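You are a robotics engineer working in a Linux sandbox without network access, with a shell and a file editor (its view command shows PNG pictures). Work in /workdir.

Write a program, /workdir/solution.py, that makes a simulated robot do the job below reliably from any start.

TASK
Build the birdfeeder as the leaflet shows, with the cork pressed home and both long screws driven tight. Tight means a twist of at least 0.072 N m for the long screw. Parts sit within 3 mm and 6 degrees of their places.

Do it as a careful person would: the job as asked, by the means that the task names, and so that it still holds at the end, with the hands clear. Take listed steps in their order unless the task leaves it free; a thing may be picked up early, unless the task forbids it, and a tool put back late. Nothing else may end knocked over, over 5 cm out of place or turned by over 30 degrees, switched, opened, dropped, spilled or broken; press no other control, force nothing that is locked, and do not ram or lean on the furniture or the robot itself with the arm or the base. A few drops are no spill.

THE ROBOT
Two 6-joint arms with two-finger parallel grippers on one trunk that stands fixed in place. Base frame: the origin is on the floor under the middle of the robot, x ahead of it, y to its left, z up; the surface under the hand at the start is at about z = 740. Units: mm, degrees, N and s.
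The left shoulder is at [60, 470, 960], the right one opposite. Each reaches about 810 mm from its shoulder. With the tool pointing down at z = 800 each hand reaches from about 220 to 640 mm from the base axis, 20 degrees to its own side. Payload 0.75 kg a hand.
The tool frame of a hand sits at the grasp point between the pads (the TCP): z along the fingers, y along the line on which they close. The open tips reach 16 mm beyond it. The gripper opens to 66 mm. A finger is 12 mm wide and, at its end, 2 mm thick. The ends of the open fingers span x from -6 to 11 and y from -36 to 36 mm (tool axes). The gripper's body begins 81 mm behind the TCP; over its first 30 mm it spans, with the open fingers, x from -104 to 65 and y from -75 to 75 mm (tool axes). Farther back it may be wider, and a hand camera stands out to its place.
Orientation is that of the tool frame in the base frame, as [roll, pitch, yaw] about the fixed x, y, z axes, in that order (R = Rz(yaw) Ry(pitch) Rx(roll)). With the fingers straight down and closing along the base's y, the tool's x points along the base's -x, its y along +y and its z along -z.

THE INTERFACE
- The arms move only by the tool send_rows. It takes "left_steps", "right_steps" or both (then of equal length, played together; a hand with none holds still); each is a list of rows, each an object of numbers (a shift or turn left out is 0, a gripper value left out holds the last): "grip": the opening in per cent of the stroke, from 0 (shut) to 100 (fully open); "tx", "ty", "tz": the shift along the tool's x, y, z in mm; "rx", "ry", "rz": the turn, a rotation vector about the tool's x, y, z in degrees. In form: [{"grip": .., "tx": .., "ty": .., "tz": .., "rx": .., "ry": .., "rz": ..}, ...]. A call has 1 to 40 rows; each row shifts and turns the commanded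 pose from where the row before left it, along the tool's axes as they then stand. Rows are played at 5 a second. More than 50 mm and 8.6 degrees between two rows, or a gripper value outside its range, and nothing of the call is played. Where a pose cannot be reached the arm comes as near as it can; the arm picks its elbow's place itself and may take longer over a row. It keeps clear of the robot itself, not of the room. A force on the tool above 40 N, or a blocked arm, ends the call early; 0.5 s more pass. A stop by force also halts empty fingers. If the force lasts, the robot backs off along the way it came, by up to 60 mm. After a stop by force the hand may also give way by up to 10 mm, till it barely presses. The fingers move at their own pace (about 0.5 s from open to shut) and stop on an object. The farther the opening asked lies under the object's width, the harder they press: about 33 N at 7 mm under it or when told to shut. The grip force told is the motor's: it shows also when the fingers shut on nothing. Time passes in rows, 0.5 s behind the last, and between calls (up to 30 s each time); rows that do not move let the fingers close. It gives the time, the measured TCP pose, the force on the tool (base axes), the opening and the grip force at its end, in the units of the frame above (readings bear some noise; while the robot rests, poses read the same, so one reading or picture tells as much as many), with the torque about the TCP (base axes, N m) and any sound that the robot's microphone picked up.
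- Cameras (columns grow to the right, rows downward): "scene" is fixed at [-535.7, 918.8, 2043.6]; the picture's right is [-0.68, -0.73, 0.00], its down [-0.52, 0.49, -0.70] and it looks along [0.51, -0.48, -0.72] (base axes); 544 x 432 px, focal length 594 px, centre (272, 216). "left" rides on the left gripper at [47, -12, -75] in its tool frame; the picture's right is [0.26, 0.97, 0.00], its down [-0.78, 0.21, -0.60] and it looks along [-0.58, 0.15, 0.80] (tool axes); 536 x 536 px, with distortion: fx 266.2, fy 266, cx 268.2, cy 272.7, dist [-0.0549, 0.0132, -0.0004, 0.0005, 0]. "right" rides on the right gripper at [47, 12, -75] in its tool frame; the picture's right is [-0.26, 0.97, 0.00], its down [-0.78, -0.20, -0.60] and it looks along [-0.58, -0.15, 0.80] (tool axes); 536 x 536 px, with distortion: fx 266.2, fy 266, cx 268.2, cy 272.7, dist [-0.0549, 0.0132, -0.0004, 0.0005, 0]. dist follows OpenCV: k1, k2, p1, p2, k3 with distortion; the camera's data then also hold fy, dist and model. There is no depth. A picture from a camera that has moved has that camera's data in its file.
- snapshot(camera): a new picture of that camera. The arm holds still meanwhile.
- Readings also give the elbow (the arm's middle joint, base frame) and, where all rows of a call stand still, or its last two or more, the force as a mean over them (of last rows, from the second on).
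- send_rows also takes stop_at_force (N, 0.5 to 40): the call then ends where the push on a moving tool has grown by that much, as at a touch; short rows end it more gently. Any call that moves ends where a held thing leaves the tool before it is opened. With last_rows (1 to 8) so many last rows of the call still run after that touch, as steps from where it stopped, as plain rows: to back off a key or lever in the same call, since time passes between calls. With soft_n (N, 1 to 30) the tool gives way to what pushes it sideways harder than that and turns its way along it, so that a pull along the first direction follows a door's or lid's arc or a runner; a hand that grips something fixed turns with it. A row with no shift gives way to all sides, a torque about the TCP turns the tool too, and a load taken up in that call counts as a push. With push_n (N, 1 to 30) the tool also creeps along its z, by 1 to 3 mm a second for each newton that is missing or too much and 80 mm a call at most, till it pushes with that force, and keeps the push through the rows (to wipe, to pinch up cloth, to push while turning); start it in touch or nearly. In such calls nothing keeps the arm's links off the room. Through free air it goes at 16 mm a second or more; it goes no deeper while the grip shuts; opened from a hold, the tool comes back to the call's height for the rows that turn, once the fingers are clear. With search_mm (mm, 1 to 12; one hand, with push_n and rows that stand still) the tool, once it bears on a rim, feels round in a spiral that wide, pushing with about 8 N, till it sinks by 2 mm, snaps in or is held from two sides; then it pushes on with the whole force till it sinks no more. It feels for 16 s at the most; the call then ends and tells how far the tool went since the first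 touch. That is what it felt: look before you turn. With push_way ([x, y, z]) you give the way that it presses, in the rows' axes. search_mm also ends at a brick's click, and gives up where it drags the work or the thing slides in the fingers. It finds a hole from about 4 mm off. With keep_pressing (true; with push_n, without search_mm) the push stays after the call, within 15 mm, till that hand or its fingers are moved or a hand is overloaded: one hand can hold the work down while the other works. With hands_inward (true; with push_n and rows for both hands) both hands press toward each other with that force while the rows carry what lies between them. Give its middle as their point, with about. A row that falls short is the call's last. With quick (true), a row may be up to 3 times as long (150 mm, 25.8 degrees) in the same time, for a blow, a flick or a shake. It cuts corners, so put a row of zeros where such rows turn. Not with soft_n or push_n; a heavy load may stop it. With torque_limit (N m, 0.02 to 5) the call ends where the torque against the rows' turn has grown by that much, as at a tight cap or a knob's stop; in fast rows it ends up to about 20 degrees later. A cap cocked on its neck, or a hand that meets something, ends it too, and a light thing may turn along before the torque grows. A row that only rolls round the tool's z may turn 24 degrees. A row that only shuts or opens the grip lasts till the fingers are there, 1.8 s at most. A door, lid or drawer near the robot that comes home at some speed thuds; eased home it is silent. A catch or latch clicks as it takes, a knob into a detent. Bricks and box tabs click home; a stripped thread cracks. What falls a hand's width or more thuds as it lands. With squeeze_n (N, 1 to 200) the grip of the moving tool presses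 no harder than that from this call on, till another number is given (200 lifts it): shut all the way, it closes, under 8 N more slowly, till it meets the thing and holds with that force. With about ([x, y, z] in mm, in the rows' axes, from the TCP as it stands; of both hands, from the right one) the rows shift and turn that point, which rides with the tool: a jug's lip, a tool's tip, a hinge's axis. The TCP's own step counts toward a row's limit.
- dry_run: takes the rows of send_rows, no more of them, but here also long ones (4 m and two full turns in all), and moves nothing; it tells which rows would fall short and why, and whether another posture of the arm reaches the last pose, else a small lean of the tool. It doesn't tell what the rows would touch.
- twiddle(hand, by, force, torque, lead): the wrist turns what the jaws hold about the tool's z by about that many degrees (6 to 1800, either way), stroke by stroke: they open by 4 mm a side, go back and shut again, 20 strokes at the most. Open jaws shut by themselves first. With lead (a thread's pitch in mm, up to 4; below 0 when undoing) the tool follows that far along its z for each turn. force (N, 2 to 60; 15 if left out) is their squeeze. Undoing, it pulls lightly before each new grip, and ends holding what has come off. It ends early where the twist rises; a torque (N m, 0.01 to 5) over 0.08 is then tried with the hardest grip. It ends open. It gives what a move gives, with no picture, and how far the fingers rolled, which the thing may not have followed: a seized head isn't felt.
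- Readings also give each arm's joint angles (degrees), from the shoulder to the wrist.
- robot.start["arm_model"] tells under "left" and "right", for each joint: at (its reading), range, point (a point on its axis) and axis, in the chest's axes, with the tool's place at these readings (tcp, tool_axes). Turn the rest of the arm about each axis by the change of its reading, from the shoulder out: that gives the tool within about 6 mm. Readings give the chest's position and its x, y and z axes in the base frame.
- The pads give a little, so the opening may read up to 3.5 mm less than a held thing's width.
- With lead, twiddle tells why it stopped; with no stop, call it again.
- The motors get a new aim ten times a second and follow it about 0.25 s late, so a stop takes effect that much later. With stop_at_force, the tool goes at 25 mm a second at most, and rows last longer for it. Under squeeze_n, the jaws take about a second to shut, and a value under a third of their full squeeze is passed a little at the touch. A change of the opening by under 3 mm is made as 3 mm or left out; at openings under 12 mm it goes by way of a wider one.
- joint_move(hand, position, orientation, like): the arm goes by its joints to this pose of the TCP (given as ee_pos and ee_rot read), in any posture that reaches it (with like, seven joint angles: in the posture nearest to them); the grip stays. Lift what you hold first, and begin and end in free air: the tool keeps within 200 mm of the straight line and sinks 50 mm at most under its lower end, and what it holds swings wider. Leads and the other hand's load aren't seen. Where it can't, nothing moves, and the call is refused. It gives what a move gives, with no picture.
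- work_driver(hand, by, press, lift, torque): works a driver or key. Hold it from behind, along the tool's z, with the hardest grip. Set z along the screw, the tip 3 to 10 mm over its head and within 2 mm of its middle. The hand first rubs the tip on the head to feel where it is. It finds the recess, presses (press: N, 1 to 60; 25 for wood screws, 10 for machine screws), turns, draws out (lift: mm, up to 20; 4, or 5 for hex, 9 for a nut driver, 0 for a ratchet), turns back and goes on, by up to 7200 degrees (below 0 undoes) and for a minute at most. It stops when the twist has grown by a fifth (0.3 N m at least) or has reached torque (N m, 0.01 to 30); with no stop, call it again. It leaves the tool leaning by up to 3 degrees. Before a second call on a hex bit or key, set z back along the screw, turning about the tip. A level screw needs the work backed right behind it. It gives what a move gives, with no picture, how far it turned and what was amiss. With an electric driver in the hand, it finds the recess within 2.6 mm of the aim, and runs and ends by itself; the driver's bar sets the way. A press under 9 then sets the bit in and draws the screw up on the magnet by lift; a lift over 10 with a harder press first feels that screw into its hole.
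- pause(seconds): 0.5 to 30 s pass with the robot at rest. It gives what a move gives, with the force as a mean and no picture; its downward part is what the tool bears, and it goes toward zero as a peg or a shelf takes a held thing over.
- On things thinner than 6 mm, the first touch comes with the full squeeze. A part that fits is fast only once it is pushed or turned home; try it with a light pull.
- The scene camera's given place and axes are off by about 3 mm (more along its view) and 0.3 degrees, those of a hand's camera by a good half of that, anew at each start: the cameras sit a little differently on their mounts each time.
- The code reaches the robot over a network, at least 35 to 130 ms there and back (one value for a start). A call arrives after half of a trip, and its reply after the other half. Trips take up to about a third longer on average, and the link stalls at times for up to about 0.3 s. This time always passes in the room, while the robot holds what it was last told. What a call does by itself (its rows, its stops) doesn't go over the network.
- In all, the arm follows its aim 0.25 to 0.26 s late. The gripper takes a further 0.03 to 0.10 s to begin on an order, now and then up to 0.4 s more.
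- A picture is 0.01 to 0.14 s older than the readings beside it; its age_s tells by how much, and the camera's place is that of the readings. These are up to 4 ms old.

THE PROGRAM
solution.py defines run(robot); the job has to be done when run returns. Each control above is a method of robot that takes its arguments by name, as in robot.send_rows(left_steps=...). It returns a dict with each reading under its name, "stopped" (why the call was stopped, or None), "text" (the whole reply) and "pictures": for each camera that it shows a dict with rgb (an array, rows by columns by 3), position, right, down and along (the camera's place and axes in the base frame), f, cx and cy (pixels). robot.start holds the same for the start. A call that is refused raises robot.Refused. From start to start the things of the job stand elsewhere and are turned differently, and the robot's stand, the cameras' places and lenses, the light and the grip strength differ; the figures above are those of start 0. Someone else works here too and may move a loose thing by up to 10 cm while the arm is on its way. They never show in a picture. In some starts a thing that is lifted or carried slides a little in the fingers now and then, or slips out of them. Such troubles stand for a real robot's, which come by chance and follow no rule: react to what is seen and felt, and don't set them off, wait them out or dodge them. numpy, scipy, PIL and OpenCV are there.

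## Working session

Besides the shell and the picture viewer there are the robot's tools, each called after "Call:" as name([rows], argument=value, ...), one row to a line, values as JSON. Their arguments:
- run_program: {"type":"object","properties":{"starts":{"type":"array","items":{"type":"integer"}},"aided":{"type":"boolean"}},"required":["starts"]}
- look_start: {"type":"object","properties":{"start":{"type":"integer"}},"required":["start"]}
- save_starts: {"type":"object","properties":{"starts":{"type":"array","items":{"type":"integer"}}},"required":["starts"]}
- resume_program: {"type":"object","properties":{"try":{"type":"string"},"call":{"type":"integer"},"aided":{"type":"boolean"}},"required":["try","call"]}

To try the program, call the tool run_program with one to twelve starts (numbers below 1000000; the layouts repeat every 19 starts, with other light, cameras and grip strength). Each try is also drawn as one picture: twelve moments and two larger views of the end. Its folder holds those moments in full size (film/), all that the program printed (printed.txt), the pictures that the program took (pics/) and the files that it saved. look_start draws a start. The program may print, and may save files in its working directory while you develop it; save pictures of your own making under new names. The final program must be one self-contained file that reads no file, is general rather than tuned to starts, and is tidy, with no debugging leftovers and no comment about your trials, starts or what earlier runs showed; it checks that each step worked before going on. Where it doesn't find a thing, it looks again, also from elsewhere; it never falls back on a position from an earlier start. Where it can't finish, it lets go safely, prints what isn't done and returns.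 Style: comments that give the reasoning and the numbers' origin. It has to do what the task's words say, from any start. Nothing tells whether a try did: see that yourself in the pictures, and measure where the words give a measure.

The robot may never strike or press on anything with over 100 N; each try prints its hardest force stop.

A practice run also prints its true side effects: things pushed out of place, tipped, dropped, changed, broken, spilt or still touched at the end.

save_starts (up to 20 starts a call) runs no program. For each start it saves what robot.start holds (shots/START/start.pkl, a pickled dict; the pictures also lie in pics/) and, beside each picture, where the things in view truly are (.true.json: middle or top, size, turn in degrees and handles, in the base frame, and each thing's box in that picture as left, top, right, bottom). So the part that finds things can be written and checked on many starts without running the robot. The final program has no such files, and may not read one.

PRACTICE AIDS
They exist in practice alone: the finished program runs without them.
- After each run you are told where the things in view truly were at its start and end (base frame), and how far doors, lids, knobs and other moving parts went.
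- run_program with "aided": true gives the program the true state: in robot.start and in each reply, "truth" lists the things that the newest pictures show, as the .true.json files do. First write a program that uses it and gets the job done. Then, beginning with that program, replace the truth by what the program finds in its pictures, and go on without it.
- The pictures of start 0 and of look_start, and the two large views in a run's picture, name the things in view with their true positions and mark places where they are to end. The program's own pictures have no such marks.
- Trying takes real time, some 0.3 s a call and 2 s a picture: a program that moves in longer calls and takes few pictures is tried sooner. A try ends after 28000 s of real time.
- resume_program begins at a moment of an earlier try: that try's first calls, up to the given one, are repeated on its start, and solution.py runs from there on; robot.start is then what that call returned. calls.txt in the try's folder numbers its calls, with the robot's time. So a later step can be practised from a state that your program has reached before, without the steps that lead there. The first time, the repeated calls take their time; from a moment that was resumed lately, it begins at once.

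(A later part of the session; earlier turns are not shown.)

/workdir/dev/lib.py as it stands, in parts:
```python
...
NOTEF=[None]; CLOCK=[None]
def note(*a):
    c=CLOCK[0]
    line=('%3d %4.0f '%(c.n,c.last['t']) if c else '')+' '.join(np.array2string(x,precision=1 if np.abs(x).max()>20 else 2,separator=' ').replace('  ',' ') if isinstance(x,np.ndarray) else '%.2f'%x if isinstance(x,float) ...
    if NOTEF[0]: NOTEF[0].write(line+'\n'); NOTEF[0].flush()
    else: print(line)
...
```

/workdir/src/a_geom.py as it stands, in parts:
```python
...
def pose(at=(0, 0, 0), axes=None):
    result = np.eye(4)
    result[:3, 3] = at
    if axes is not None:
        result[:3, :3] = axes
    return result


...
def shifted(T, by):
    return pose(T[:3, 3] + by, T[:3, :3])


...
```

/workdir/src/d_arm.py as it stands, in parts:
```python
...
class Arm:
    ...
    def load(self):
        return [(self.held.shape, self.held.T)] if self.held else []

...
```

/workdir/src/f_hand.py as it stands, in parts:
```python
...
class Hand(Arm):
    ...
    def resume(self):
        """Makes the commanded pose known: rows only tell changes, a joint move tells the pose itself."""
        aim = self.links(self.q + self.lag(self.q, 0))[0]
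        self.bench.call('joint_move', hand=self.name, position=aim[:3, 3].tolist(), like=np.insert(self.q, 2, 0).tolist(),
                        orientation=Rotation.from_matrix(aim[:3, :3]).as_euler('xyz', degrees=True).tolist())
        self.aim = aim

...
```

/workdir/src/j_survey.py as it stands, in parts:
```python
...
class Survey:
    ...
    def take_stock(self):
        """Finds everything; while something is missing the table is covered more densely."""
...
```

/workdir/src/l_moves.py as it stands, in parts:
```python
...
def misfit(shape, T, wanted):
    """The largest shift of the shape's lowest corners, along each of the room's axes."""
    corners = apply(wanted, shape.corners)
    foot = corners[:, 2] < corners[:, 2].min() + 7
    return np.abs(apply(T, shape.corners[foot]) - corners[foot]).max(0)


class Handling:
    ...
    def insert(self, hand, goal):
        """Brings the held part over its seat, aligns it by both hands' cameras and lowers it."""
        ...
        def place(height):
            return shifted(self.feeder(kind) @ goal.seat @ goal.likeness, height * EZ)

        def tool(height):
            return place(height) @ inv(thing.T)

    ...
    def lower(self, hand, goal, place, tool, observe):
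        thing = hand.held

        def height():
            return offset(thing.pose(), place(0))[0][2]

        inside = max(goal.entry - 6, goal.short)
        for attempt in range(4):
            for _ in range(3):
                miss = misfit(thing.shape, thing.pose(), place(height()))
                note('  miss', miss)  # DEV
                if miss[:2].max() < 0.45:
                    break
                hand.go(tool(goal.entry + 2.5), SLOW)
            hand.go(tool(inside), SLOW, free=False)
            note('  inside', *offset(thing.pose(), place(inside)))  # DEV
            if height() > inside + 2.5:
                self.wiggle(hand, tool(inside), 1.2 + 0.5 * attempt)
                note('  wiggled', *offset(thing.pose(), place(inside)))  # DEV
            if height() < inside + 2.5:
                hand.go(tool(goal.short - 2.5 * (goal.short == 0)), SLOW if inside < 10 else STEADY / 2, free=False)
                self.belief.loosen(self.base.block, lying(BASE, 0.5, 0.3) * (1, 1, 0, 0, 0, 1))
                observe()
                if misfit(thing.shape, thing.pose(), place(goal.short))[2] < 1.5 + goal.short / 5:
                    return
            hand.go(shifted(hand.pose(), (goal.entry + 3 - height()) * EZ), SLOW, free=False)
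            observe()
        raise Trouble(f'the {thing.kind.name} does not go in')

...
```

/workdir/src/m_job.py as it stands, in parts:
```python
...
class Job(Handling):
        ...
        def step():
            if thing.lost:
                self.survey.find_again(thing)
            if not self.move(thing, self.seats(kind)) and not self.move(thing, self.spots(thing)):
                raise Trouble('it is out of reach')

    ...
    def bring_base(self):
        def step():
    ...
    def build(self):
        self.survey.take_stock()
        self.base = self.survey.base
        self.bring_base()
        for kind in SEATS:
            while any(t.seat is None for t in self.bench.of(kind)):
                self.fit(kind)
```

```bash
cd /workdir && cat src/m_job.py dev/lib.py dev/wrap.py dev/fake.py dev/plantest.py dev/sv.py dev/pics.py solution.py
```

```text
# ----------------------------------------------------------------------------
# The job.
# ----------------------------------------------------------------------------
# The base is where neither arm reaches all of it, so it is drawn near, with its ridge across the
# robot's front: there the left arm reaches both gables' seats and the right arm the roof's.
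SITE = np.array([338.0, 30.0])
FOOTPRINT = Shape([box(-110, 110, -107.3, 107.3, 0, 28, False)], step=8)


class Job(Handling):
    def loose(self):
        return [t for t in self.bench.things if t.parent is None and t.kind in SEATS]

    def seats(self, kind):
        taken = [t.seat for t in self.bench.of(kind) if t.seat is not None]
        free = [seat for seat in SEATS[kind] if all(np.linalg.norm((seat - other)[:3, 3]) > 10 for other in taken)]
        shorts = (22, 30, 40, 52) if kind is SCREW else (0,)
        return [Goal(self.feeder(kind) @ seat @ likeness, kind.entry, seat, likeness, short, short / 20)
                for seat in free for likeness in likenesses(kind) for short in shorts]

    def spots(self, thing, keep_out=()):
        """Free places on the table, well within an arm's reach."""
        solids = self.bench.solids([thing]) + [(FOOTPRINT, T) for T in keep_out]
        at = thing.pose()[:2, 3]
        grid = [np.array([x, y]) for x in range(280, 561, 35) for y in range(-440, 521, 40)]
        grid.sort(key=lambda xy: np.linalg.norm(xy - at) + 2 * abs(np.linalg.norm((xy[0] - 60, abs(xy[1]) - 470)) - 380))
        goals = []
        for rank, (xy, yaw) in enumerate(itertools.product(grid, (90, 0) if thing.kind.symmetry > 15 else (0,))):
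            T = flat(*xy, TABLE, yaw) @ thing.kind.rests[0]
            if len(goals) < 150 and all(gap(thing.shape, T, *solid, 25) >= 25 for solid in solids):
                goals += [Goal(T @ likeness, 0, cost=len(goals) / 40) for likeness in likenesses(thing.kind)]
        return goals

    def recover(self):
        """After trouble: notes what has left the fingers, and draws the hands back from what they touch."""
        for hand in self.bench.hands:
            thing = hand.held
            if thing and hand.width < max(hand.grasp.size - (12 if hand.grasp.rough else 4.5), 0.6):
                thing.pass_to(None, spread(10, 10))
                thing.lost, hand.held = True, None
            if self.bench.space(hand, postures=[]).room(hand.q, hand.width, hand.load()) < 10:
                hand.go(shifted(hand.pose(), 30 * EZ) if hand.held else hand.standoff(hand.pose(), 40), free=False)

    def persist(self, what, done, step, tries=8):
        """Repeats a step, which goes on from however things then stand, till done() holds."""
        for _ in range(tries):
            if done():
                return
            try:
                step()
            except Trouble as trouble:
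                print(f'{what}: {trouble}')
                note('TROUBLE', what, trouble)  # DEV
                self.recover()
        if not done():
            raise Trouble(f'gave up on {what}')

    def move(self, thing, goals):
        """Takes the thing, if it is not held yet, to one of the goals; False if no grasp serves for any."""
        chosen = plan(self.bench, thing, goals)
        if chosen:
            hand, grasp, goal = chosen
            if hand.held is None:
                self.take(hand, thing, grasp)
            if hand.held is thing:
                (self.set_down if goal.seat is None else self.seat)(hand, goal)
        return bool(chosen)

    def fit(self, kind):
        """Seats one more part of the kind; one that no grasp takes there directly goes by way of the table."""
        waiting = [t for t in self.bench.of(kind) if t.seat is None]
        thing = min(waiting, key=lambda t: -t.pose()[0, 3])

        def step():
            if thing.lost:
                self.survey.find_again(thing)
            if not self.move(thing, self.seats(kind)) and not self.move(thing, self.spots(thing)):
                raise Trouble('it is out of reach')

        self.persist(f'the {kind.name}', lambda: thing.seat is not None, step)

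    def ways(self):
        """Ways for the base to a site, as (cost, poses, loose things in the way); the cheapest is returned."""
        start, loose = self.base.pose(), self.loose()
        fixed = self.bench.solids(loose + [t for t in self.bench.things if self.base in (t, t.parent)])
        margins = [min(6, gap(FOOTPRINT, start, *solid) - 1) for solid in fixed]
        nearest = wrap(-90 - yaw_of(start), 180)
        options = []
        for dx, dy, turned, bend, (begin, end) in itertools.product(
                (-10, 0, 10, 25), range(-50, 31, 10), [nearest] + [nearest - math.copysign(180, nearest)] * (abs(nearest) > 50),
                ((0, 0), (0, -40), (0, 40), (-50, 0)), ((0, 1), (0, 0.5), (0.5, 1))[:3 if abs(nearest) > 15 else 1]):
            cost = (dx / 12) ** 2 + (dy / 20) ** 2 + abs(turned) / 60 + np.abs(bend).sum() / 80 + 0.3 * (end - begin < 1)
            options.append((cost, SITE + (dx, dy), turned, np.array(bend), begin, end))
        best = (math.inf, None, None)
        for cost, site, turned, bend, begin, end in sorted(options, key=lambda option: option[0]):
            if cost >= best[0]:
                break
            way = [flat(*start[:2, 3] + t * (site - start[:2, 3]) + 4 * t * (1 - t) * bend, TABLE,
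                        yaw_of(start) + turned * np.clip((t - begin) / (end - begin), 0, 1)) for t in np.linspace(0, 1, 15)[1:]]
            onward = [shifted(way[-1], -by * EY) for by in (70, 140)]
            if all(gap(FOOTPRINT, T, *solid, 6) >= margin for T in way[::-1] + onward for solid, margin in zip(fixed, margins)):
                blocking = [t for t in loose if any(gap(FOOTPRINT, T, t.shape, t.pose(), 12) < 12 for T in way)]
                cost += sum(1 if t.kind is WEDGE else 4 for t in blocking)
                if cost < best[0]:
                    best = (cost, way, blocking)
        if best[1] is None:
            raise Trouble('there is no free way for the base')
        note('way', best[0], best[1][-1][:2, 3], [t.kind.name for t in best[2]])  # DEV
        return best[1:]

    def drag(self, way):
        """Takes the base by a wall and slides it as far along the way as one grasp allows."""
        aboard = [t for t in self.bench.things if self.base in (t, t.parent)]
        options = []
        for hand in self.bench.hands:
            planner, space = Planner(self.bench, hand, self.base), self.bench.space(hand, aboard, postures=[])
            for grasp in grasps(BASE):
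                strains = [planner.strain(T @ grasp.T) for T in [self.base.pose()] + way]
                joints = [hand.joints_for(T @ grasp.T) for T in [self.base.pose()] + way]
                count = next((k for k, q in enumerate(joints) if q is None or k and np.abs(q - joints[k - 1]).max() > 40), len(joints)) - 1
                if count > 0:
                    # Pulled off its line of travel, the base twists in the fingers.
                    lever = np.cross(unit(way[-1][:3, 3] - self.base.pose()[:3, 3]), self.base.pose()[:3, :3] @ grasp.T[:3, 3])[2]
                    cost = grasp.cost + max(strains[:count + 1]) + (lever / 50) ** 2 + (len(way) - count) + 8 * (count < len(way))
                    options.append((cost, planner, space, grasp, count))
        best, least = None, math.inf
        for cost, planner, space, grasp, count in sorted(options, key=lambda option: option[0]):
            if cost < least:
                last = way[count - 1] @ grasp.T
                cost += planner.taking(grasp) + planner.crowding(
                    space, [(T @ grasp.T, grasp.opening, ()) for T in way[count - 1::-3]]
                    + [(planner.hand.standoff(last, grasp.depth + 10), grasp.opening, ())])
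            if cost < least:
                best, least = (planner.hand, grasp, count), cost
        if best is None:
            raise Trouble('the base is out of reach')
        hand, grasp, count = best
        note('drag', hand.name, least, grasp.T[:3, 3], count)  # DEV
        if hand is not None:
            self.bench.make_way(hand, [hand.joints_for(T @ grasp.T) for T in way[count - 1::-3]])
        if self.reach_for(hand, self.base, grasp):
            self.close_on(hand, self.base, grasp)
            hand.held = None
            try:
                path = [hand.joints_for(T @ inv(self.base.T), 1.0) for T in way[:count]]
                hand.follow([q for q in path if q is not None], STEADY, free=False)
            finally:
                hand.held = self.base
                self.let_go(hand, None, spread(1, 1))
                T = self.base.pose()
                self.base.put(None, flat(*T[:2, 3], TABLE, yaw_of(T)), lying(BASE, 4, 3))
            self.base.lost = not self.look(hand, self.base)
            note('dragged', self.base.T[:3, 3], yaw_of(self.base.T))  # DEV

    def base_near(self):
        T = self.base.pose()
        dx, dy = T[:2, 3] - SITE
        return not self.base.lost and -18 < dx < 32 and -58 < dy < 38 and abs(wrap(yaw_of(T) + 90, 180)) < 7

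    def bring_base(self):
        def step():
            if self.base.lost:
                self.survey.find_again(self.base)
            for thing in self.bench.things:
                if thing.lost:
                    self.survey.find_again(thing)
            way, blocking = self.ways()
            blocking = [hand.held for hand in self.bench.hands if hand.held] + sorted(blocking, key=lambda t: t.kind is not WEDGE)
            if not blocking:
                self.drag(way)
            elif not (blocking[0].kind is WEDGE and self.move(blocking[0], self.seats(WEDGE))):
                if not self.move(blocking[0], self.spots(blocking[0], way)):
                    raise Trouble(f'the {blocking[0].kind.name} is in the way and out of reach')

        self.persist('the base', self.base_near, step, 14)

    def build(self):
        self.survey.take_stock()
        self.base = self.survey.base
        self.bring_base()
        for kind in SEATS:
            while any(t.seat is None for t in self.bench.of(kind)):
                self.fit(kind)
import os
os.environ.setdefault('OMP_NUM_THREADS','1'); os.environ.setdefault('OPENBLAS_NUM_THREADS','1')
import glob, pickle, time, sys
for _f in sorted(glob.glob('/workdir/src/*.py')):
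    exec(compile(open(_f).read(), _f, 'exec'))
np.set_printoptions(precision=2, suppress=True, linewidth=170)
cv2.setNumThreads(1)
def overlay(view, items, scale=2, rot=True, label=''):
    "items: (shape, T in camera frame, screens, colour)"
    im=np.clip(view.image,0,255).astype(np.uint8)[:,:,::-1]
    im=cv2.resize(im,None,fx=scale,fy=scale,interpolation=cv2.INTER_CUBIC)
    for shape,T,screens,col in items:
        rows=view.visible(shape,T,screens)
        if len(rows):
            for u,v in (view.lens.project(apply(T,rows[:,:3]))+.5)*scale-.5:
                im[min(int(round(v)),im.shape[0]-1),min(int(round(u)),im.shape[1]-1)]=col
    if rot: im=im[::-1,::-1].copy()
    cv2.putText(im,label,(3,14),0,0.5,(0,255,255),1)
    return im
def sheet(ims,cols,out):
    ims=list(ims)
    H=max(i.shape[0] for i in ims);W=max(i.shape[1] for i in ims)
    ims=[cv2.copyMakeBorder(i,0,H-i.shape[0],0,W-i.shape[1],0) for i in ims]
    while len(ims)%cols: ims.append(ims[0]*0)
    cv2.imwrite(out,np.vstack([np.hstack(ims[i:i+cols]) for i in range(0,len(ims),cols)]))
def tw(T):
    t=to_twist(T); return np.r_[t[:3],t[3:]/DEG]
def sds(P):
    t=np.sqrt(np.diag(P)); return np.r_[t[:3],t[3:]/DEG]
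def scatter(sets,label='',W=300,H=240):
    im=np.full((H,W,3),255,np.uint8); X=np.concatenate([s[0] for s in sets]); Y=np.concatenate([s[1] for s in sets])
    x0,x1,y0,y1=X.min(),X.max()+1e-6,Y.min(),Y.max()+1e-6
    for x,y,c in sets:
        for a,b in zip(x,y): cv2.circle(im,(int(5+(a-x0)/(x1-x0)*(W-10)),int(H-5-(b-y0)/(y1-y0)*(H-25))),2,c,-1)
    cv2.putText(im,'%s x%.2f..%.2f y%.2f..%.2f'%(label,x0,x1,y0,y1),(2,12),0,.4,(0,0,0)); cv2.rectangle(im,(0,0),(W-1,H-1),(150,150,150)); return im

NOTEF=[None]; CLOCK=[None]
def note(*a):
    c=CLOCK[0]
    line=('%3d %4.0f '%(c.n,c.last['t']) if c else '')+' '.join(np.array2string(x,precision=1 if np.abs(x).max()>20 else 2,separator=' ').replace('  ',' ') if isinstance(x,np.ndarray) else '%.2f'%x if isinstance(x,float) else str(x) for x in a)
    if NOTEF[0]: NOTEF[0].write(line+'\n'); NOTEF[0].flush()
    else: print(line)
DOWN_T=pose(axes=DOWN)
"dev only: logs every call; pictures as png"
import pickle, time, cv2, numpy as np
def _pack(r):
    r=dict(r)
    if r.get('pictures'):
        r['pictures']={c:dict(p,rgb=cv2.imencode('.png',np.asarray(p['rgb']),[cv2.IMWRITE_PNG_COMPRESSION,1])[1].tobytes()) for c,p in r['pictures'].items()}
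    return r
def unpack(r):
    r=dict(r)
    if r.get('pictures'):
        r['pictures']={c:dict(p,rgb=cv2.imdecode(np.frombuffer(p['rgb'],np.uint8),1)) for c,p in r['pictures'].items()}
    return r
class Log:
    def __init__(s,robot):
        s.robot=robot; s.Refused=robot.Refused; s.start=robot.start; s.f=open('log.pk','wb'); s.n=0; s.last=robot.start; s.real=0; s.t0=time.time()
        pickle.dump(('start',{},_pack(robot.start)),s.f)
    def __getattr__(s,n):
        def f(**k):
            t=time.time(); s.n+=1
            try: r=getattr(s.robot,n)(**k)
            except s.Refused as e:
                pickle.dump((n,k,{'refused':str(e)}),s.f); s.f.flush(); raise
            s.real+=time.time()-t
            pickle.dump((n,k,_pack(r)),s.f); s.f.flush()
            if 'left_ee_pos' in r: s.last=r
            return r
        return f
def load(run):
    L=[]
    with open(run+'/log.pk','rb') as f:
        while True:
            try: L.append(pickle.load(f))
            except EOFError: return L
class Replay:
    class Refused(Exception): pass
    class End(BaseException): pass
    def __init__(s,run,until=None): s.L=load(run); s.start=unpack(s.L[0][2]); s.n=0; s.until=until or len(s.L)-1; s.last=s.start
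    def __getattr__(s,n):
        def f(**k):
            if s.n>=s.until or s.L[s.n+1][0]!=n: raise s.End(f'{s.n} wanted {n}')
            s.n+=1; r=s.L[s.n][2]
            if 'refused' in r: raise s.Refused(r['refused'])
            if 'left_ee_pos' in r: s.last=r
            return unpack(r)
        return f
"offline robot: ideal kinematics, blank pictures"
import pickle, numpy as np
class Fake:
    class Refused(Exception): pass
    def __init__(s,G,layout):
        s.G=G; s.start=pickle.load(open(f'/workdir/shots/{layout}/start.pkl','rb')); s.start['truth']=pickle.load(open('/workdir/tmp/lay.pkl','rb'))[layout]
        R=G['Rotation']; s.T={n:G['pose'](s.start[n+'_ee_pos'],R.from_euler('xyz',s.start[n+'_ee_rot'],degrees=True).as_matrix()) for n in('left','right')}
        s.w={n:66. for n in s.T}; s.t=0; s.n=0
        s.mount={n:G['inv'](s.T[n])@G['given_pose'](s.start['pictures'][n]) for n in s.T}
    def reply(s):
        R=s.G['Rotation']; r={'t':s.t,'stopped':None,'text':''}; s.n+=1
        for n,T in s.T.items():
            r[n+'_ee_pos']=T[:3,3].tolist(); r[n+'_ee_rot']=R.from_matrix(T[:3,:3]).as_euler('xyz',degrees=True).tolist(); r[n+'_grip_width']=s.w[n]; r[n+'_force']=[0,0,0]
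        return r
    def joint_move(s,hand,position,orientation,like):
        s.T[hand]=s.G['pose'](position,s.G['Rotation'].from_euler('xyz',orientation,degrees=True).as_matrix()); s.t+=1; return s.reply()
    def send_rows(s,left_steps=None,right_steps=None,**k):
        for n,rows in(('left',left_steps),('right',right_steps)):
            for r in rows or []:
                s.T[n]=s.T[n]@s.G['from_twist']([r.get(k,0) for k in('tx','ty','tz')]+[r.get(k,0)*np.pi/180 for k in('rx','ry','rz')])
                if 'grip' in r: s.w[n]=r['grip']*.66
        s.t+=.5+.2*len(left_steps or right_steps); return s.reply()
    def snapshot(s,camera):
        C=s.T[camera]@s.mount[camera]; s.n+=1
        return {'pictures':{camera:dict(s.start['pictures'][camera],position=C[:3,3],right=C[:3,0],down=C[:3,1],along=C[:3,2])}}
"offline: the whole job with a perfect world (no pictures)"
exec(open('/workdir/dev/sv.py').read())
from fake import Fake
import traceback
Hand.lag=lambda s,q,way: np.zeros(6)
Hand.learn_lag=lambda *a: None
def open_to(s,w):
    if w==0: w=getattr(s,'next_size',0)
    s.send([{'grip':s.grip_of(w)}]); return w
Hand.open_to=open_to
_close=Handling.close_on
def close_on(s,hand,thing,grasp): hand.next_size=grasp.size; return _close(s,hand,thing,grasp)
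Handling.close_on=close_on
def look(s,hand,*things): s.bench.robot.n+=1; s.bench.robot.pics+=1; return True
Handling.look=look
Survey.draw_outlooks=lambda s,h:[]
LEAF={0:(742,184,-87),1:(749,279,-100),2:(783,232,-86),3:(795,116,-88),4:(793,302,-91),5:(717,222,-96),6:(675,123,-86),7:(755,214,-91),8:(785,238,-87),9:(668,260,-99),10:(768,224,-99)}
def stock(s):
    b=s.bench; tr=truths(LAY[b.robot.layout]); sx=[T for k,T in tr if k is PANE_RACK][0][0,3]-490
    x,y,a=LEAF.get(b.robot.layout,(740+sx,200,-90)); tr.append((LEAFLET,flat(x,y,740,a)))
    for k,T in tr:
        if k not in (PANE,SCREW,HAND_DRIVER):
            if k is PERCH: T=flat(*T[:2,3],746 if T[2,3]<750 else 755.7,yaw_of(T))
            s.fill(b.add(k,T,lying(k,1,1)))
    s.base=b.of(BASE)[0]; b.unseen=[]; b.park(b.left); b.park(b.right)
Survey.take_stock=stock
for lay in map(int,sys.argv[1].split(',')):
    r=Fake(globals(),lay); r.layout=lay; r.pics=0; t0=time.time(); NOTEF[0]=open(f'/workdir/tmp/plan{lay}.txt','w')
    try: j=Job(r); j.build(); res='ok'
    except Trouble as e: res='TROUBLE '+str(e)
    except Exception: res=traceback.format_exc()
    L=open(f'/workdir/tmp/plan{lay}.txt').read().split('\n')
    print(lay,res,'calls',r.n,'pics',r.pics,'sim %.0f'%r.t,'cpu %.0f'%(time.time()-t0),' '.join(l.split()[1][:3]+l.split()[2][0]+'%.0f'%float(l.split()[4]) for l in L if l.startswith('plan')),[l[4:] for l in L if l.startswith('way')][:1],flush=True)
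exec(open('/workdir/dev/lib.py').read())
sys.path.insert(0,'/workdir/dev')
from wrap import *
LAY=pickle.load(open('/workdir/tmp/lay.pkl','rb'))
NAMES={'feeder base':BASE,'seed wedge':WEDGE,'feeder gable':GABLE,'clear pane':PANE,'feeder perch':PERCH,'green feeder roof':ROOF,'feeder hanger':HANGER,'filler cork':CORK,'long screw':SCREW,'electric cross screwdriver':DRIVER,'cross screwdriver':HAND_DRIVER}
def truths(tr):
    out=[]
    for t in tr:
        k=NAMES.get(t['name'])
        if k is None: continue
        z={PERCH:t['centre'][2],DRIVER:758,HAND_DRIVER:740}.get(k,t['foot_top_z'][0])
        out.append((k,flat(*t['centre'][:2],z,t['yaw'])))
    P=np.mean([T[:3,3] for k,T in out if k is PANE],0); sx,sy=round((P[0]-490)/50)*50,round((P[1]-265)/50)*50
    out+=[(PANE_RACK,flat(490+sx,265+sy,740,-90)),(PERCH_RACK,flat(320+sx,290+sy,740,-90)),(SCREW_BLOCK,flat(530+sx,-185+sy,740,-90)),(DRIVER_BLOCK,flat(530+sx,-374.3+sy,740,-90))]
    return out
def layout(run): return int(run.rstrip('/').split('start')[-1])%19
def views_of(run,n=None):
    r=Replay(run); b=Bench(r); V=[]
    for l in r.L:
        if l[0]=='snapshot':
            (nm,p),=unpack(l[2])['pictures'].items(); h=getattr(b,nm)
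            V.append((h,p,h.solve(given_pose(p)@inv(h.mount),strict=False)))
    return b,V[:n]
exec(open('/workdir/dev/lib.py').read())
sys.path.insert(0,'/workdir/dev')
from wrap import *
run=glob.glob('/workdir/runs/'+sys.argv[1]+'*')[0]; L=load(run)
idx=[i for i,l in enumerate(L) if l[0]=='snapshot']
if len(sys.argv)>2:
    if ':' in sys.argv[2]:
        a,b=map(int,sys.argv[2].split(':')); idx=[i for i in idx if a<=i<=b]
    else: idx=list(map(int,sys.argv[2].split(',')))
sz=int(sys.argv[3]) if len(sys.argv)>3 else 300
ims=[]
for i in idx:
    (n,p),=unpack(L[i][2])['pictures'].items()
    im=cv2.resize(p['rgb'][::-1,::-1,::-1],(sz,sz),interpolation=cv2.INTER_AREA if sz<536 else cv2.INTER_CUBIC); cv2.putText(im,f'{i} {n}',(3,14),0,.5,(0,255,255)); ims.append(im)
sheet(ims,min(len(ims),max(1,1500//sz)),'/workdir/tmp/a.png')
exec(open('/workdir/dev/lib.py').read())
sys.path.insert(0,'/workdir/dev')
from wrap import Log
def run(robot):
    robot=Log(robot); t0=time.time()
    b=Bench(robot); S=Survey(b); print('outlooks',time.time()-t0)
    tb=[t for t in robot.start['truth'] if t['name']=='feeder base'][0]
    Tb=flat(*tb['centre'][:2],TABLE,tb['yaw'])
    need=np.full(len(CELLS),1.8)
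    middle=np.linalg.norm((CELLS-(460,20,755))/(200,200,1),axis=1)<1
    b.park(b.right)
    for hand in b.hands:
        pt=Viewpoint(hand,hand.q,OPENING); mine=CELLS[:,1]*hand.side>-(0 if hand is b.left else 1000)
        qs=[]
        for k in range(4):
            if k==0 and hand is b.left: v=S.view_from(hand,lambda q,c,T: c[middle].sum())
            else:
                pts=apply(Tb,BASE.shape.wire[::20])
                v=S.view_from(hand,lambda q,c,T: (pt.shows(apply(T,pts)).mean()**3/np.linalg.norm(apply(T,Tb[:3,3])))*min([np.linalg.norm((q-p)*(1,1,1,1.5,1.5,0.5)) for p in qs]+[80]))
            qs.append(v.q); need=np.maximum(need-S.quality(v,CELLS),0)
        while True:
            gain=max(np.minimum(c,need)[mine].sum() for q,c,T in S.outlooks[hand])
            if gain<25: break
            v=S.view_from(hand,lambda q,c,T: np.minimum(c,need)[mine].sum()); need=np.maximum(need-S.quality(v,CELLS),0)
        b.park(hand)
        print(hand.name,len(S.views),need.sum(),(need>1.2).sum(),robot.last['t'],time.time()-t0)
```

View /workdir/start0/pics/000_scene.png

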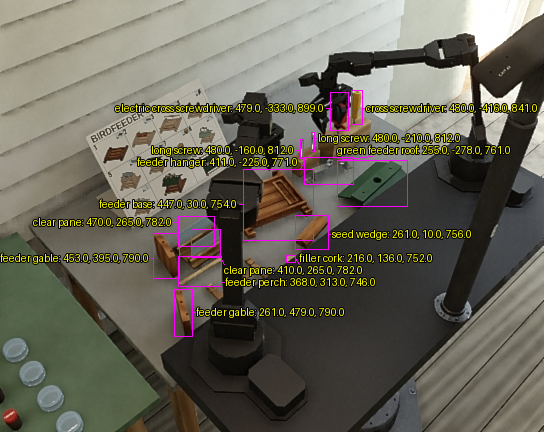

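```bash
cd /workdir && cat tmp/plan2.txt | head -60; python -c "
import pickle
L=pickle.load(open('tmp/lay.pkl','rb'))
for t in L[2]: print(t)
"
```

```text
way 1.13 [338. 30.] ['wedge']
plan wedge right cost 2.20 grasp [ 0. 20. 0.] goal [ 420. -440. 740.] -90.00 0.00
  settle 0.00
  settle 0.00
grip wedge 40 [-0. 0. 0. 0. -0. 0.]
way 0.13 [338. 30.] []
drag left 2.10 [ -7.5 -71.  34.3] 14
  settle 0.00
  settle 0.00
grip base 8 [-0. -0. 0. 0. -0. -0.]
dragged [338. 30. 740.] -90.00
plan wedge right cost 3.31 grasp [ 0. 10. 0.] goal [338. 30. 756.] -90.00 0
  settle 0.00
  settle 0.00
grip wedge 40 [ 0. 0. -0. 0. 0. 0.]
watch own 0.40 with 0.49 [323.3 158. 874.7]
  off [ 0. 0. 31.] [ 0. -0. 0.] sd [7.02 7.62 2.98 1.83 1.58 3.61]
  off [ 0. 0. 12.] [ 0. -0. 0.] sd [7.01 7.52 2.97 1.8 1.58 3.62]
  miss [0. 0. 0.]
  inside [0. 0. 0.] [ 0. -0. 0.]
  off [ 0. -0. -2.5] [-0. -0. 0.] sd [7.03 7.46 2.97 1.79 1.58 3.63]
  off [ 0. 0. 12.] [-0. -0. 0.] sd [7.03 7.54 2.97 1.8 1.58 3.63]
  miss [0. 0. 0.]
  inside [0. 0. 0.] [-0. -0. 0.]
  off [ 0.  0. -2.5] [-0. -0. 0.] sd [7.05 7.48 2.97 1.79 1.58 3.65]
  off [ 0. 0. 12.] [-0. -0. 0.] sd [7.05 7.55 2.97 1.8 1.58 3.64]
  miss [0. 0. 0.]
  inside [ 0. -0. -0.] [-0. -0. 0.]
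  off [ 0.  0. -2.5] [-0. -0. 0.] sd [7.06 7.49 2.97 1.79 1.58 3.66]
  off [ 0. 0. 12.] [-0. -0. 0.] sd [7.07 7.57 2.97 1.8 1.58 3.65]
  miss [0. 0. 0.]
  inside [ 0. -0. -0.] [-0. -0. 0.]
  off [ 0. -0. -2.5] [-0. -0. 0.] sd [7.08 7.51 2.97 1.79 1.58 3.67]
  off [ 0. 0. 12.] [-0. -0. 0.] sd [7.08 7.59 2.97 1.8 1.58 3.67]
TROUBLE the wedge the wedge does not go in
plan wedge right cost 2.41 grasp [ 0. 10. 0.] goal [338. 30. 756.] -90.00 0
watch own 0.40 with 0.40 [323.3 158. 874.7]
  off [ 0. 0. 31.] [-0. 0. 0.] sd [7.09 7.69 2.98 1.83 1.58 3.66]
  off [ 0. -0. 12.] [-0. 0. 0.] sd [7.08 7.59 2.97 1.8 1.58 3.67]
  miss [0. 0. 0.]
  inside [ 0. 0. -0.] [-0. 0. 0.]
  off [ 0.  0. -2.5] [-0. 0. 0.] sd [7.1 7.53 2.97 1.79 1.58 3.68]
  off [ 0. 0. 12.] [-0. 0. 0.] sd [7.1 7.6 2.97 1.8 1.58 3.68]
  miss [0. 0. 0.]
  inside [ 0. 0. -0.] [-0. 0. 0.]
  off [ 0. -0. -2.5] [-0. 0. -0.] sd [7.12 7.54 2.97 1.79 1.58 3.69]
  off [ 0. 0. 12.] [-0. 0. 0.] sd [7.12 7.62 2.97 1.8 1.58 3.69]
  miss [0. 0. 0.]
  inside [ 0. -0. 0.] [-0. 0. 0.]
  off [ 0. -0. -2.5] [-0. 0. 0.] sd [7.13 7.56 2.97 1.79 1.58 3.71]
  off [ 0. 0. 12.] [-0. 0. 0.] sd [7.14 7.63 2.97 1.8 1.58 3.7 ]
  miss [0. 0. 0.]
  inside [0. 0. 0.] [-0. 0. 0.]
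  off [ 0. -0. -2.5] [-0. 0. 0.] sd [7.15 7.58 2.97 1.79 1.58 3.72]
  off [ 0. 0. 12.] [-0. 0. 0.] sd [7.15 7.65 2.97 1.8 1.58 3.71]
TROUBLE the wedge the wedge does not go in
plan wedge right cost 2.41 grasp [ 0. 10. 0.] goal [338. 30. 756.] -90.00 0
watch own 0.40 with 0.40 [323.3 158. 874.7]
  off [ 0. 0. 31.] [0. 0. 0.] sd [7.16 7.75 2.98 1.83 1.58 3.71]
  off [ 0. 0. 12.] [-0. 0. -0.] sd [7.15 7.65 2.98 1.8 1.58 3.71]
{'name': 'feeder base', 'centre': [532.0, 33.0, 754.0], 'size': [220.0, 215.0, 28.0], 'yaw': -82.0, 'tilt': 0, 'foot_top_z': [740.0, 768.0], 'box': [71, 184, 243, 324]}
{'name': 'seed wedge', 'centre': [254.0, -25.0, 756.0], 'size': [118.0, 40.0, 32.0], 'yaw': -67.0, 'tilt': 0, 'foot_top_z': [740.0, 772.0], 'box': [50, -4, 189, 58]}
{'name': 'feeder gable', 'centre': [478.0, 474.0, 790.0], 'size': [18.0, 100.0, 100.0], 'yaw': -70.0, 'tilt': 0, 'foot_top_z': [740.0, 840.0], 'box': [438, 268, 472, 291]}
{'name': 'clear pane', 'centre': [460.0, 265.0, 782.0], 'size': [143.0, 3.0, 68.0], 'yaw': -90.0, 'tilt': 0, 'foot_top_z': [748.0, 816.0], 'box': [281, 254, 352, 292]}
{'name': 'feeder perch', 'centre': [246.0, 269.0, 746.0], 'size': [204.0, 12.0, 12.0], 'yaw': -81.0, 'tilt': 34, 'foot_top_z': [738.0, 754.0], 'box': [309, 80, 493, 116]}
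{'name': 'feeder gable', 'centre': [337.0, 467.0, 790.0], 'size': [18.0, 100.0, 100.0], 'yaw': -120.0, 'tilt': 0, 'foot_top_z': [740.0, 840.0], 'box': [455, 186, 546, 276]}
{'name': 'clear pane', 'centre': [520.0, 265.0, 782.0], 'size': [143.0, 3.0, 68.0], 'yaw': -90.0, 'tilt': 0, 'foot_top_z': [748.0, 816.0], 'box': [270, 286, 359, 327]}
{'name': 'feeder perch', 'centre': [349.0, 290.0, 756.0], 'size': [204.0, 12.0, 12.0], 'yaw': -90.0, 'tilt': 9, 'foot_top_z': [749.0, 763.0], 'box': [301, 168, 451, 220]}
{'name': 'green feeder roof', 'centre': [308.0, -235.0, 761.0], 'size': [220.0, 148.0, 42.0], 'yaw': -86.0, 'tilt': 0, 'foot_top_z': [740.0, 782.0], 'box': [-7, -2, 51, 129]}
{'name': 'feeder hanger', 'centre': [467.0, -261.0, 771.0], 'size': [176.0, 24.0, 62.0], 'yaw': -95.0, 'tilt': 0, 'foot_top_z': [740.0, 802.0], 'box': [-8, 180, 24, 195]}
{'name': 'filler cork', 'centre': [592.0, -157.0, 752.0], 'size': [34.0, 34.0, 24.0], 'yaw': -120.0, 'tilt': 0, 'foot_top_z': [740.0, 764.0]}
{'name': 'long screw', 'centre': [530.0, -160.0, 812.0], 'size': [9.0, 9.0, 132.0], 'yaw': -90.0, 'tilt': 0, 'foot_top_z': [746.0, 878.0]}
{'name': 'long screw', 'centre': [530.0, -210.0, 812.0], 'size': [9.0, 9.0, 132.0], 'yaw': -90.0, 'tilt': 0, 'foot_top_z': [746.0, 878.0]}
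{'name': 'electric cross screwdriver', 'centre': [529.0, -332.0, 899.0], 'size': [42.0, 42.0, 134.0], 'yaw': -90.0, 'tilt': 0, 'foot_top_z': [832.0, 966.0]}
{'name': 'cross screwdriver', 'centre': [530.0, -416.0, 841.0], 'size': [32.0, 28.0, 190.0], 'yaw': -90.0, 'tilt': 1, 'foot_top_z': [746.0, 936.0]}
```

```bash
cd /workdir && python - <<'E'
import re
p='src/l_moves.py'; s=open(p).read()
s=s.replace("""                if misfit(thing.shape, thing.pose(), place(goal.short))[2] < 1.5 + goal.short / 5:
                    return""","""                if misfit(thing.shape, thing.pose(), place(min(height(), goal.short)))[2] < 1.5 + goal.short / 5:
                    return""")
open(p,'w').write(s)
p='src/m_job.py'; s=open(p).read()
s=s.replace("""            if done():
                return
            try:
                step()""","""            if done():
                return
            checkpoint(self, what)  # DEV
            try:
                step()""")
s=s.replace("""        self.survey.take_stock()
        self.base = self.survey.base
        self.bring_base()
""","""        if self.base is None:  # DEV
            self.survey.take_stock()
        self.base = self.survey.base
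        if not any(t.seat is not None and t.kind is not WEDGE for t in self.bench.things):  # DEV
            self.bring_base()
""")
open(p,'w').write(s)
E
cat >> dev/lib.py <<'E'
CHECK=[None]
def checkpoint(job,what):
    if CHECK[0]: CHECK[0](job,what)
E
cat > dev/sol.py <<'E'
exec(open('/workdir/dev/lib.py').read())
E
cat > dev/harness.py <<'E'
"dev only: runs the job with logging and checkpoints; tmp/resume.txt names a checkpoint to go on from"
import sys, os, pickle, time, traceback, json
sys.path.insert(0,'/workdir/dev')
import sol, wrap as W
import numpy as np
def consts():
    C={}
    for n,v in vars(sol).items():
        if isinstance(v,sol.Kind): C[n]=v; C[n+'.shape']=v.shape
    return C
class Pk(pickle.Pickler):
    def __init__(s,f,robot): super().__init__(f); s.ids={id(v):n for n,v in consts().items()}; s.ids[id(robot)]='robot'
    def persistent_id(s,o): return s.ids.get(id(o))
class Un(pickle.Unpickler):
    def __init__(s,f,robot): super().__init__(f); s.C=dict(consts(),robot=robot)
    def persistent_load(s,n): return s.C[n]
def save(job,what):
    r=job.bench.robot; sol.note('=====',what); views=job.survey.views; job.survey.views=[]
    shapes=[h.shapes for h in job.bench.hands]
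    for h in job.bench.hands: h.shapes={}
    with open(f'ck{r.n}.pk','wb') as f: Pk(f,r).dump(job)
    for h,s in zip(job.bench.hands,shapes): h.shapes=s
    job.survey.views=views
    stop=cfg().get('stop')
    if stop and stop in what: raise Stop
class Stop(BaseException): pass
def cfg():
    try: return json.load(open('/workdir/tmp/cfg.json'))
    except Exception: return {}
def restore(path,robot):
    with open(path,'rb') as f: return Un(f,robot).load()
def run(robot,main=None):
    robot=W.Log(robot); sol.CLOCK[0]=robot; sol.NOTEF[0]=open('notes.txt','w'); sol.CHECK[0]=save; t0=time.time(); c0=time.process_time()
    ck=cfg().get('resume')
    if ck and robot.start['t']>0:
        job=restore('/workdir/runs/'+ck,robot); robot.n=int(ck.split('ck')[-1][:-3])
    else: job=sol.Job(robot)
    try: (main or (lambda j: j.run() if hasattr(j,'run') else j.build()))(job)
    except Stop: print('stopped by cfg')
    except Exception: print(traceback.format_exc()[-900:])
    print('calls',robot.n,'sim %.0f real %.0f cpu %.0f'%(robot.last['t'],time.time()-t0,time.process_time()-c0))
E
cat > solution.py <<'E'
import sys
sys.path.insert(0,'/workdir/dev')
from harness import run
E
echo '{}' > tmp/cfg.json
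(python dev/plantest.py 2,0,1,3,4,5,6,7,8,9 > tmp/pt_a.txt 2>&1 &) ; python dev/plantest.py 10,11,12,13,14,15,16,17,18 > tmp/pt_b.txt 2>&1; sleep 20; cat tmp/pt_a.txt tmp/pt_b.txt
```

```text
2 TROUBLE gave up on the wedge calls 237 pics 96 sim 401 cpu 7 wedr2 wedr3 wedl6 wedl6 wedl6 wedl6 wedl6 wedl6 wedl6 ["1.13 [338. 30.] ['wedge']"]
0 TROUBLE gave up on the wedge calls 259 pics 107 sim 414 cpu 8 wedr4 corl0 wedl6 wedl6 wedl6 wedl6 wedl6 wedl6 wedl6 wedl6 ["5.23 [338. 30.] ['wedge', 'cork']"]
1 TROUBLE gave up on the wedge calls 256 pics 102 sim 501 cpu 7 wedl7 wedl6 wedl6 wedl6 wedl6 wedl6 wedl6 wedl6 wedl6 ["1.00 [338. 30.] ['wedge']"]
3 TROUBLE gave up on the wedge calls 274 pics 106 sim 488 cpu 12 perl7 roor1 corr0 wedl6 wedl6 wedl6 wedl6 wedl6 wedl6 wedl6 wedl6 ["14.92 [338. 10.] ['perch', 'roof', 'cork']"]
4 TROUBLE gave up on the wedge calls 265 pics 107 sim 466 cpu 10 wedr4 corl0 wedl6 wedl6 wedl6 wedl6 wedl6 wedl6 wedl6 wedl6 ["6.02 [338. 30.] ['wedge', 'cork']"]
5 TROUBLE gave up on the wedge calls 241 pics 102 sim 354 cpu 6 wedl4 wedl6 wedl6 wedl6 wedl6 wedl6 wedl6 wedl6 wedl6 ["1.18 [338. 30.] ['wedge']"]
6 TROUBLE gave up on the wedge calls 239 pics 102 sim 323 cpu 6 wedl6 wedr6 wedr6 wedr6 wedr6 wedr6 wedr6 wedr6 wedr6 ["5.00 [338. -10.] ['wedge']"]
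7 TROUBLE gave up on the wedge calls 238 pics 102 sim 320 cpu 5 wedr5 wedl6 wedl6 wedl6 wedl6 wedl6 wedl6 wedl6 wedl6 ["2.43 [338. 30.] ['wedge']"]
the base: the perch is in the way and out of reach
the base: the perch is in the way and out of reach
the base: the perch is in the way and out of reach
the base: the perch is in the way and out of reach
the base: the perch is in the way and out of reach
the base: the perch is in the way and out of reach
the base: the perch is in the way and out of reach
the base: the perch is in the way and out of reach
the base: the perch is in the way and out of reach
the base: the perch is in the way and out of reach
the base: the perch is in the way and out of reach
the base: the perch is in the way and out of reach
the base: the perch is in the way and out of reach
8 TROUBLE gave up on the base calls 29 pics 11 sim 52 cpu 13 wedl5 ["13.05 [338. 30.] ['wedge', 'perch', 'hanger', 'cork']"]
the base: the wedge is in the way and out of reach
the base: the wedge is in the way and out of reach
the base: the wedge is in the way and out of reach
the base: the wedge is in the way and out of reach
the base: the wedge is in the way and out of reach
the base: the wedge is in the way and out of reach
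the base: the wedge is in the way and out of reach
the base: the wedge is in the way and out of reach
the base: the wedge is in the way and out of reach
the base: the wedge is in the way and out of reach
the base: the wedge is in the way and out of reach
the base: the wedge is in the way and out of reach
the base: the wedge is in the way and out of reach
the base: the wedge is in the way and out of reach
9 TROUBLE gave up on the base calls 4 pics 0 sim 11 cpu 21  ["3.32 [338.  0.] ['wedge']"]
10 TROUBLE gave up on the wedge calls 260 pics 107 sim 405 cpu 9 wedl3 corl0 wedl6 wedl6 wedl6 wedl6 wedl6 wedl6 wedl6 wedl6 ["5.22 [338. 30.] ['wedge', 'cork']"]
11 TROUBLE gave up on the wedge calls 275 pics 112 sim 433 cpu 9 wedr4 perl8 corr0 wedl6 wedl6 wedl6 wedl6 wedl6 wedl6 wedl6 wedl6 ["10.08 [338. 10.] ['wedge', 'perch', 'cork']"]
the base: no free way for the right arm
the base: no free way for the right arm
the base: no free way for the right arm
the base: no free way for the right arm
the base: no free way for the right arm
the base: no free way for the right arm
the base: no free way for the right arm
the base: no free way for the right arm
the base: no free way for the right arm
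the base: no free way for the right arm
the base: no free way for the right arm
the base: no free way for the right arm
the base: no free way for the right arm
12 TROUBLE gave up on the base calls 31 pics 8 sim 78 cpu 15 wedl23 corr0 corr0 corr0 corr0 corr0 corr0 corr0 corr0 corr0 corr0 corr0 corr0 corr0 ["10.70 [338. -10.] ['wedge', 'cork']"]
13 TROUBLE gave up on the wedge calls 257 pics 107 sim 395 cpu 8 wedr4 corr0 wedr6 wedr6 wedr6 wedr6 wedr6 wedr6 wedr6 wedr6 ["9.18 [338. -10.] ['wedge', 'cork']"]
14 TROUBLE gave up on the wedge calls 261 pics 107 sim 424 cpu 7 wedl6 perl6 wedl6 wedl6 wedl6 wedl6 wedl6 wedl6 wedl6 wedl6 ["6.15 [338. 10.] ['wedge', 'perch']"]
15 TROUBLE gave up on the wedge calls 272 pics 107 sim 525 cpu 14 wedl4 corr0 wedl6 wedl6 wedl6 wedl6 wedl6 wedl6 wedl6 wedl6 ["10.30 [328. 60.] ['wedge', 'cork']"]
16 TROUBLE gave up on the wedge calls 242 pics 102 sim 380 cpu 5 wedl5 wedl6 wedl6 wedl6 wedl6 wedl6 wedl6 wedl6 wedl6 ["1.10 [338. 30.] ['wedge']"]
17 TROUBLE gave up on the wedge calls 224 pics 75 sim 385 cpu 7 wedl6 corr0 wedl6 wedl6 wedl6 wedl6 wedl6 wedl6 wedl6 wedl6 ["5.32 [338. 40.] ['wedge', 'cork']"]
18 TROUBLE gave up on the wedge calls 239 pics 102 sim 328 cpu 5 wedr8 wedl6 wedl6 wedl6 wedl6 wedl6 wedl6 wedl6 wedl6 ["1.40 [338. 30.] ['wedge']"]
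```

```bash
cd /workdir && python - <<'E'
p='dev/plantest.py'; s=open(p).read()
s=s.replace("Survey.draw_outlooks=","""_lower=Handling.lower
def lower(s,hand,goal,place,tool,observe):
    _lower(s,hand,goal,place,tool,observe); hand.go(tool(goal.short)); s._short=goal.short
Handling.lower=lower
_let=Handling.let_go
def let_go(s,hand,parent,dev):
    t=hand.held; _let(s,hand,parent,dev)
    if parent is not None and t.kind is SCREW: t.T=shifted(t.T,-s._short*EZ)
Handling.let_go=let_go
Survey.draw_outlooks=""")
s=s.replace("for lay in map(int,","print_=print\nfor lay in map(int,").replace("    try: j=Job(r)","    msgs=[]; print=lambda *a,**k: msgs.append(a[0])\n    try: j=Job(r)").replace("    print(lay,res,","    print_(lay,res,set(msgs),")
open(p,'w').write(s)
E
(python dev/plantest.py 2,0,1,3,4,5,6,7,8,9 > tmp/pt_a.txt 2>&1 &) ; python dev/plantest.py 10,11,12,13,14,15,16,17,18 > tmp/pt_b.txt 2>&1; sleep 30; cat tmp/pt_a.txt tmp/pt_b.txt
```

```text
2 TROUBLE gave up on the gable set() calls 272 pics 92 sim 459 cpu 8 wedr2 wedr3 perl3 perl8 gabl3 gabl3 gabl3 gabl3 gabl3 gabl3 gabl3 gabl3 gabl3 ["1.13 [338. 30.] ['wedge']"]
0 TROUBLE gave up on the gable set() calls 271 pics 92 sim 460 cpu 9 wedr4 corl0 perl6 perl8 gabl3 gabl3 gabl3 gabl3 gabl3 gabl3 gabl3 gabl3 gabl3 ["5.23 [338. 30.] ['wedge', 'cork']"]
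1 TROUBLE gave up on the gable set() calls 257 pics 87 sim 446 cpu 7 wedl7 perl5 perl8 gabl3 gabl3 gabl3 gabl3 gabl3 gabl3 gabl3 gabl3 gabl3 ["1.00 [338. 30.] ['wedge']"]
3 TROUBLE gave up on the gable set() calls 315 pics 102 sim 610 cpu 15 perl7 roor1 corr0 wedl6 perl6 perl5 gabl3 gabl3 gabl3 gabl3 gabl3 gabl3 gabl3 gabl3 gabl3 ["14.92 [338. 10.] ['perch', 'roof', 'cork']"]
4 TROUBLE gave up on the gable set() calls 276 pics 92 sim 488 cpu 12 wedr4 corl0 perl6 perl5 gabl3 gabl3 gabl3 gabl3 gabl3 gabl3 gabl3 gabl3 gabl3 ["6.02 [338. 30.] ['wedge', 'cork']"]
5 TROUBLE gave up on the gable set() calls 254 pics 87 sim 438 cpu 7 wedl4 perl3 perl8 gabl3 gabl3 gabl3 gabl3 gabl3 gabl3 gabl3 gabl3 gabl3 ["1.18 [338. 30.] ['wedge']"]
6 TROUBLE gave up on the gable set() calls 254 pics 87 sim 430 cpu 8 wedl6 perl7 perl5 gabl3 gabl3 gabl3 gabl3 gabl3 gabl3 gabl3 gabl3 gabl3 ["5.00 [338. -10.] ['wedge']"]
7 TROUBLE gave up on the gable set() calls 258 pics 87 sim 451 cpu 7 wedr5 perl6 perl8 gabl3 gabl3 gabl3 gabl3 gabl3 gabl3 gabl3 gabl3 gabl3 ["2.43 [338. 30.] ['wedge']"]
8 TROUBLE gave up on the base {'the base: the perch is in the way and out of reach'} calls 30 pics 11 sim 54 cpu 14 wedl5 ["13.05 [338. 30.] ['wedge', 'perch', 'hanger', 'cork']"]
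9 TROUBLE gave up on the base {'the base: the wedge is in the way and out of reach'} calls 4 pics 0 sim 11 cpu 23  ["3.32 [338.  0.] ['wedge']"]
10 TROUBLE gave up on the gable set() calls 274 pics 92 sim 490 cpu 9 wedl3 corl0 perl3 perl8 gabl3 gabl3 gabl3 gabl3 gabl3 gabl3 gabl3 gabl3 gabl3 ["5.22 [338. 30.] ['wedge', 'cork']"]
11 TROUBLE gave up on the gable set() calls 292 pics 97 sim 524 cpu 11 wedr4 perl8 corr0 perl6 perl8 gabl3 gabl3 gabl3 gabl3 gabl3 gabl3 gabl3 gabl3 gabl3 ["10.08 [338. 10.] ['wedge', 'perch', 'cork']"]
12 TROUBLE gave up on the base {'the base: no free way for the right arm'} calls 31 pics 8 sim 78 cpu 15 wedl23 corr0 corr0 corr0 corr0 corr0 corr0 corr0 corr0 corr0 corr0 corr0 corr0 corr0 ["10.70 [338. -10.] ['wedge', 'cork']"]
13 TROUBLE gave up on the gable set() calls 275 pics 92 sim 501 cpu 10 wedr4 corr0 perl7 perl8 gabl3 gabl3 gabl3 gabl3 gabl3 gabl3 gabl3 gabl3 gabl3 ["9.18 [338. -10.] ['wedge', 'cork']"]
14 TROUBLE gave up on the gable set() calls 276 pics 92 sim 490 cpu 10 wedl6 perl6 perl6 perl8 gabl3 gabl3 gabl3 gabl3 gabl3 gabl3 gabl3 gabl3 gabl3 ["6.15 [338. 10.] ['wedge', 'perch']"]
15 TROUBLE gave up on the gable {'the gable: it is out of reach'} calls 119 pics 41 sim 243 cpu 13 wedl4 corr0 perl4 perl8 ["10.30 [328. 60.] ['wedge', 'cork']"]
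16 TROUBLE gave up on the gable set() calls 258 pics 87 sim 460 cpu 7 wedl5 perl5 perl8 gabl3 gabl3 gabl3 gabl3 gabl3 gabl3 gabl3 gabl3 gabl3 ["1.10 [338. 30.] ['wedge']"]
17 TROUBLE gave up on the screw {'the screw: no free way for the right arm'} calls 347 pics 132 sim 676 cpu 15 wedl6 corr0 perl5 perl8 gabl3 gabl4 panl0 panl0 roor1 corr3 hanr4 scrr3 scrr4 scrr4 scrr4 scrr4 scrr4 scrr4 scrr4 scrr4 ["5.32 [338. 40.] ['wedge', 'cork']"]
18 TROUBLE gave up on the gable set() calls 253 pics 87 sim 429 cpu 7 wedr8 perl5 perl8 gabl3 gabl3 gabl3 gabl3 gabl3 gabl3 gabl3 gabl3 gabl3 ["1.40 [338. 30.] ['wedge']"]
```

```bash
cd /workdir && grep -A14 "plan gable" tmp/plan0.txt | head -40
```

```text
plan gable left cost 2.95 grasp [ 0.  0. -90.] goal [338. 105. 756.] -90.00 0
  settle 0.00
  settle 0.00
grip gable 18 [-0. -0. 0. 0. 0. -0.]
watch own 0.96 with 0.85 [ 307.9 -108.8 832.4]
  off [-0. 0. 31.] [-0. 0. -0.] sd [5.67 7.38 1.39 1.27 1.35 3.4 ]
  off [ 0. 0. 12.] [-0. -0. -0.] sd [5.64 7.32 1.38 1.25 1.34 3.4 ]
  miss [0. 0. 0.]
  inside [-0. 0. -0.] [ 0. 0. -0.]
  off [ 0.  0. -2.5] [-0. -0. -0.] sd [5.64 7.31 1.38 1.24 1.33 3.41]
seated? gable [0. 0. 0.] [-0. -0. 0. 0. -0. -0.]
plan gable left cost 2.71 grasp [ 0.  0. -90.] goal [420. 400. 740.] 90.00 0.00
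  settle 0.00
  settle 0.00
grip gable 18 [ 0. -0. 0. 0. -0. -0.]
plan gable left cost 2.71 grasp [ 0.  0. -90.] goal [420. 400. 740.] 90.00 0.00
  settle 0.00
  settle 0.00
grip gable 18 [ 0. 0. 0. 0. -0. -0.]
plan gable left cost 2.71 grasp [ 0.  0. -90.] goal [420. 400. 740.] 90.00 0.00
  settle 0.00
  settle 0.00
grip gable 18 [-0. 0. 0. 0. -0. -0.]
plan gable left cost 2.71 grasp [ 0.  0. -90.] goal [420. 400. 740.] 90.00 0.00
  settle 0.00
  settle 0.00
grip gable 18 [-0. 0. 0. 0. -0. -0.]
plan gable left cost 2.71 grasp [ 0.  0. -90.] goal [420. 400. 740.] 90.00 0.00
  settle 0.00
  settle 0.00
grip gable 18 [ 0. 0. 0. 0. -0. -0.]
plan gable left cost 2.71 grasp [ 0.  0. -90.] goal [420. 400. 740.] 90.00 0.00
  settle 0.00
  settle 0.00
grip gable 18 [-0. 0. -0. 0. -0. -0.]
plan gable left cost 2.71 grasp [ 0.  0. -90.] goal [420. 400. 740.] 90.00 0.00
  settle 0.00
  settle 0.00
grip gable 18 [-0. 0. 0. 0. -0. -0.]
plan gable left cost 2.71 grasp [ 0.  0. -90.] goal [420. 400. 740.] 90.00 0.00
```

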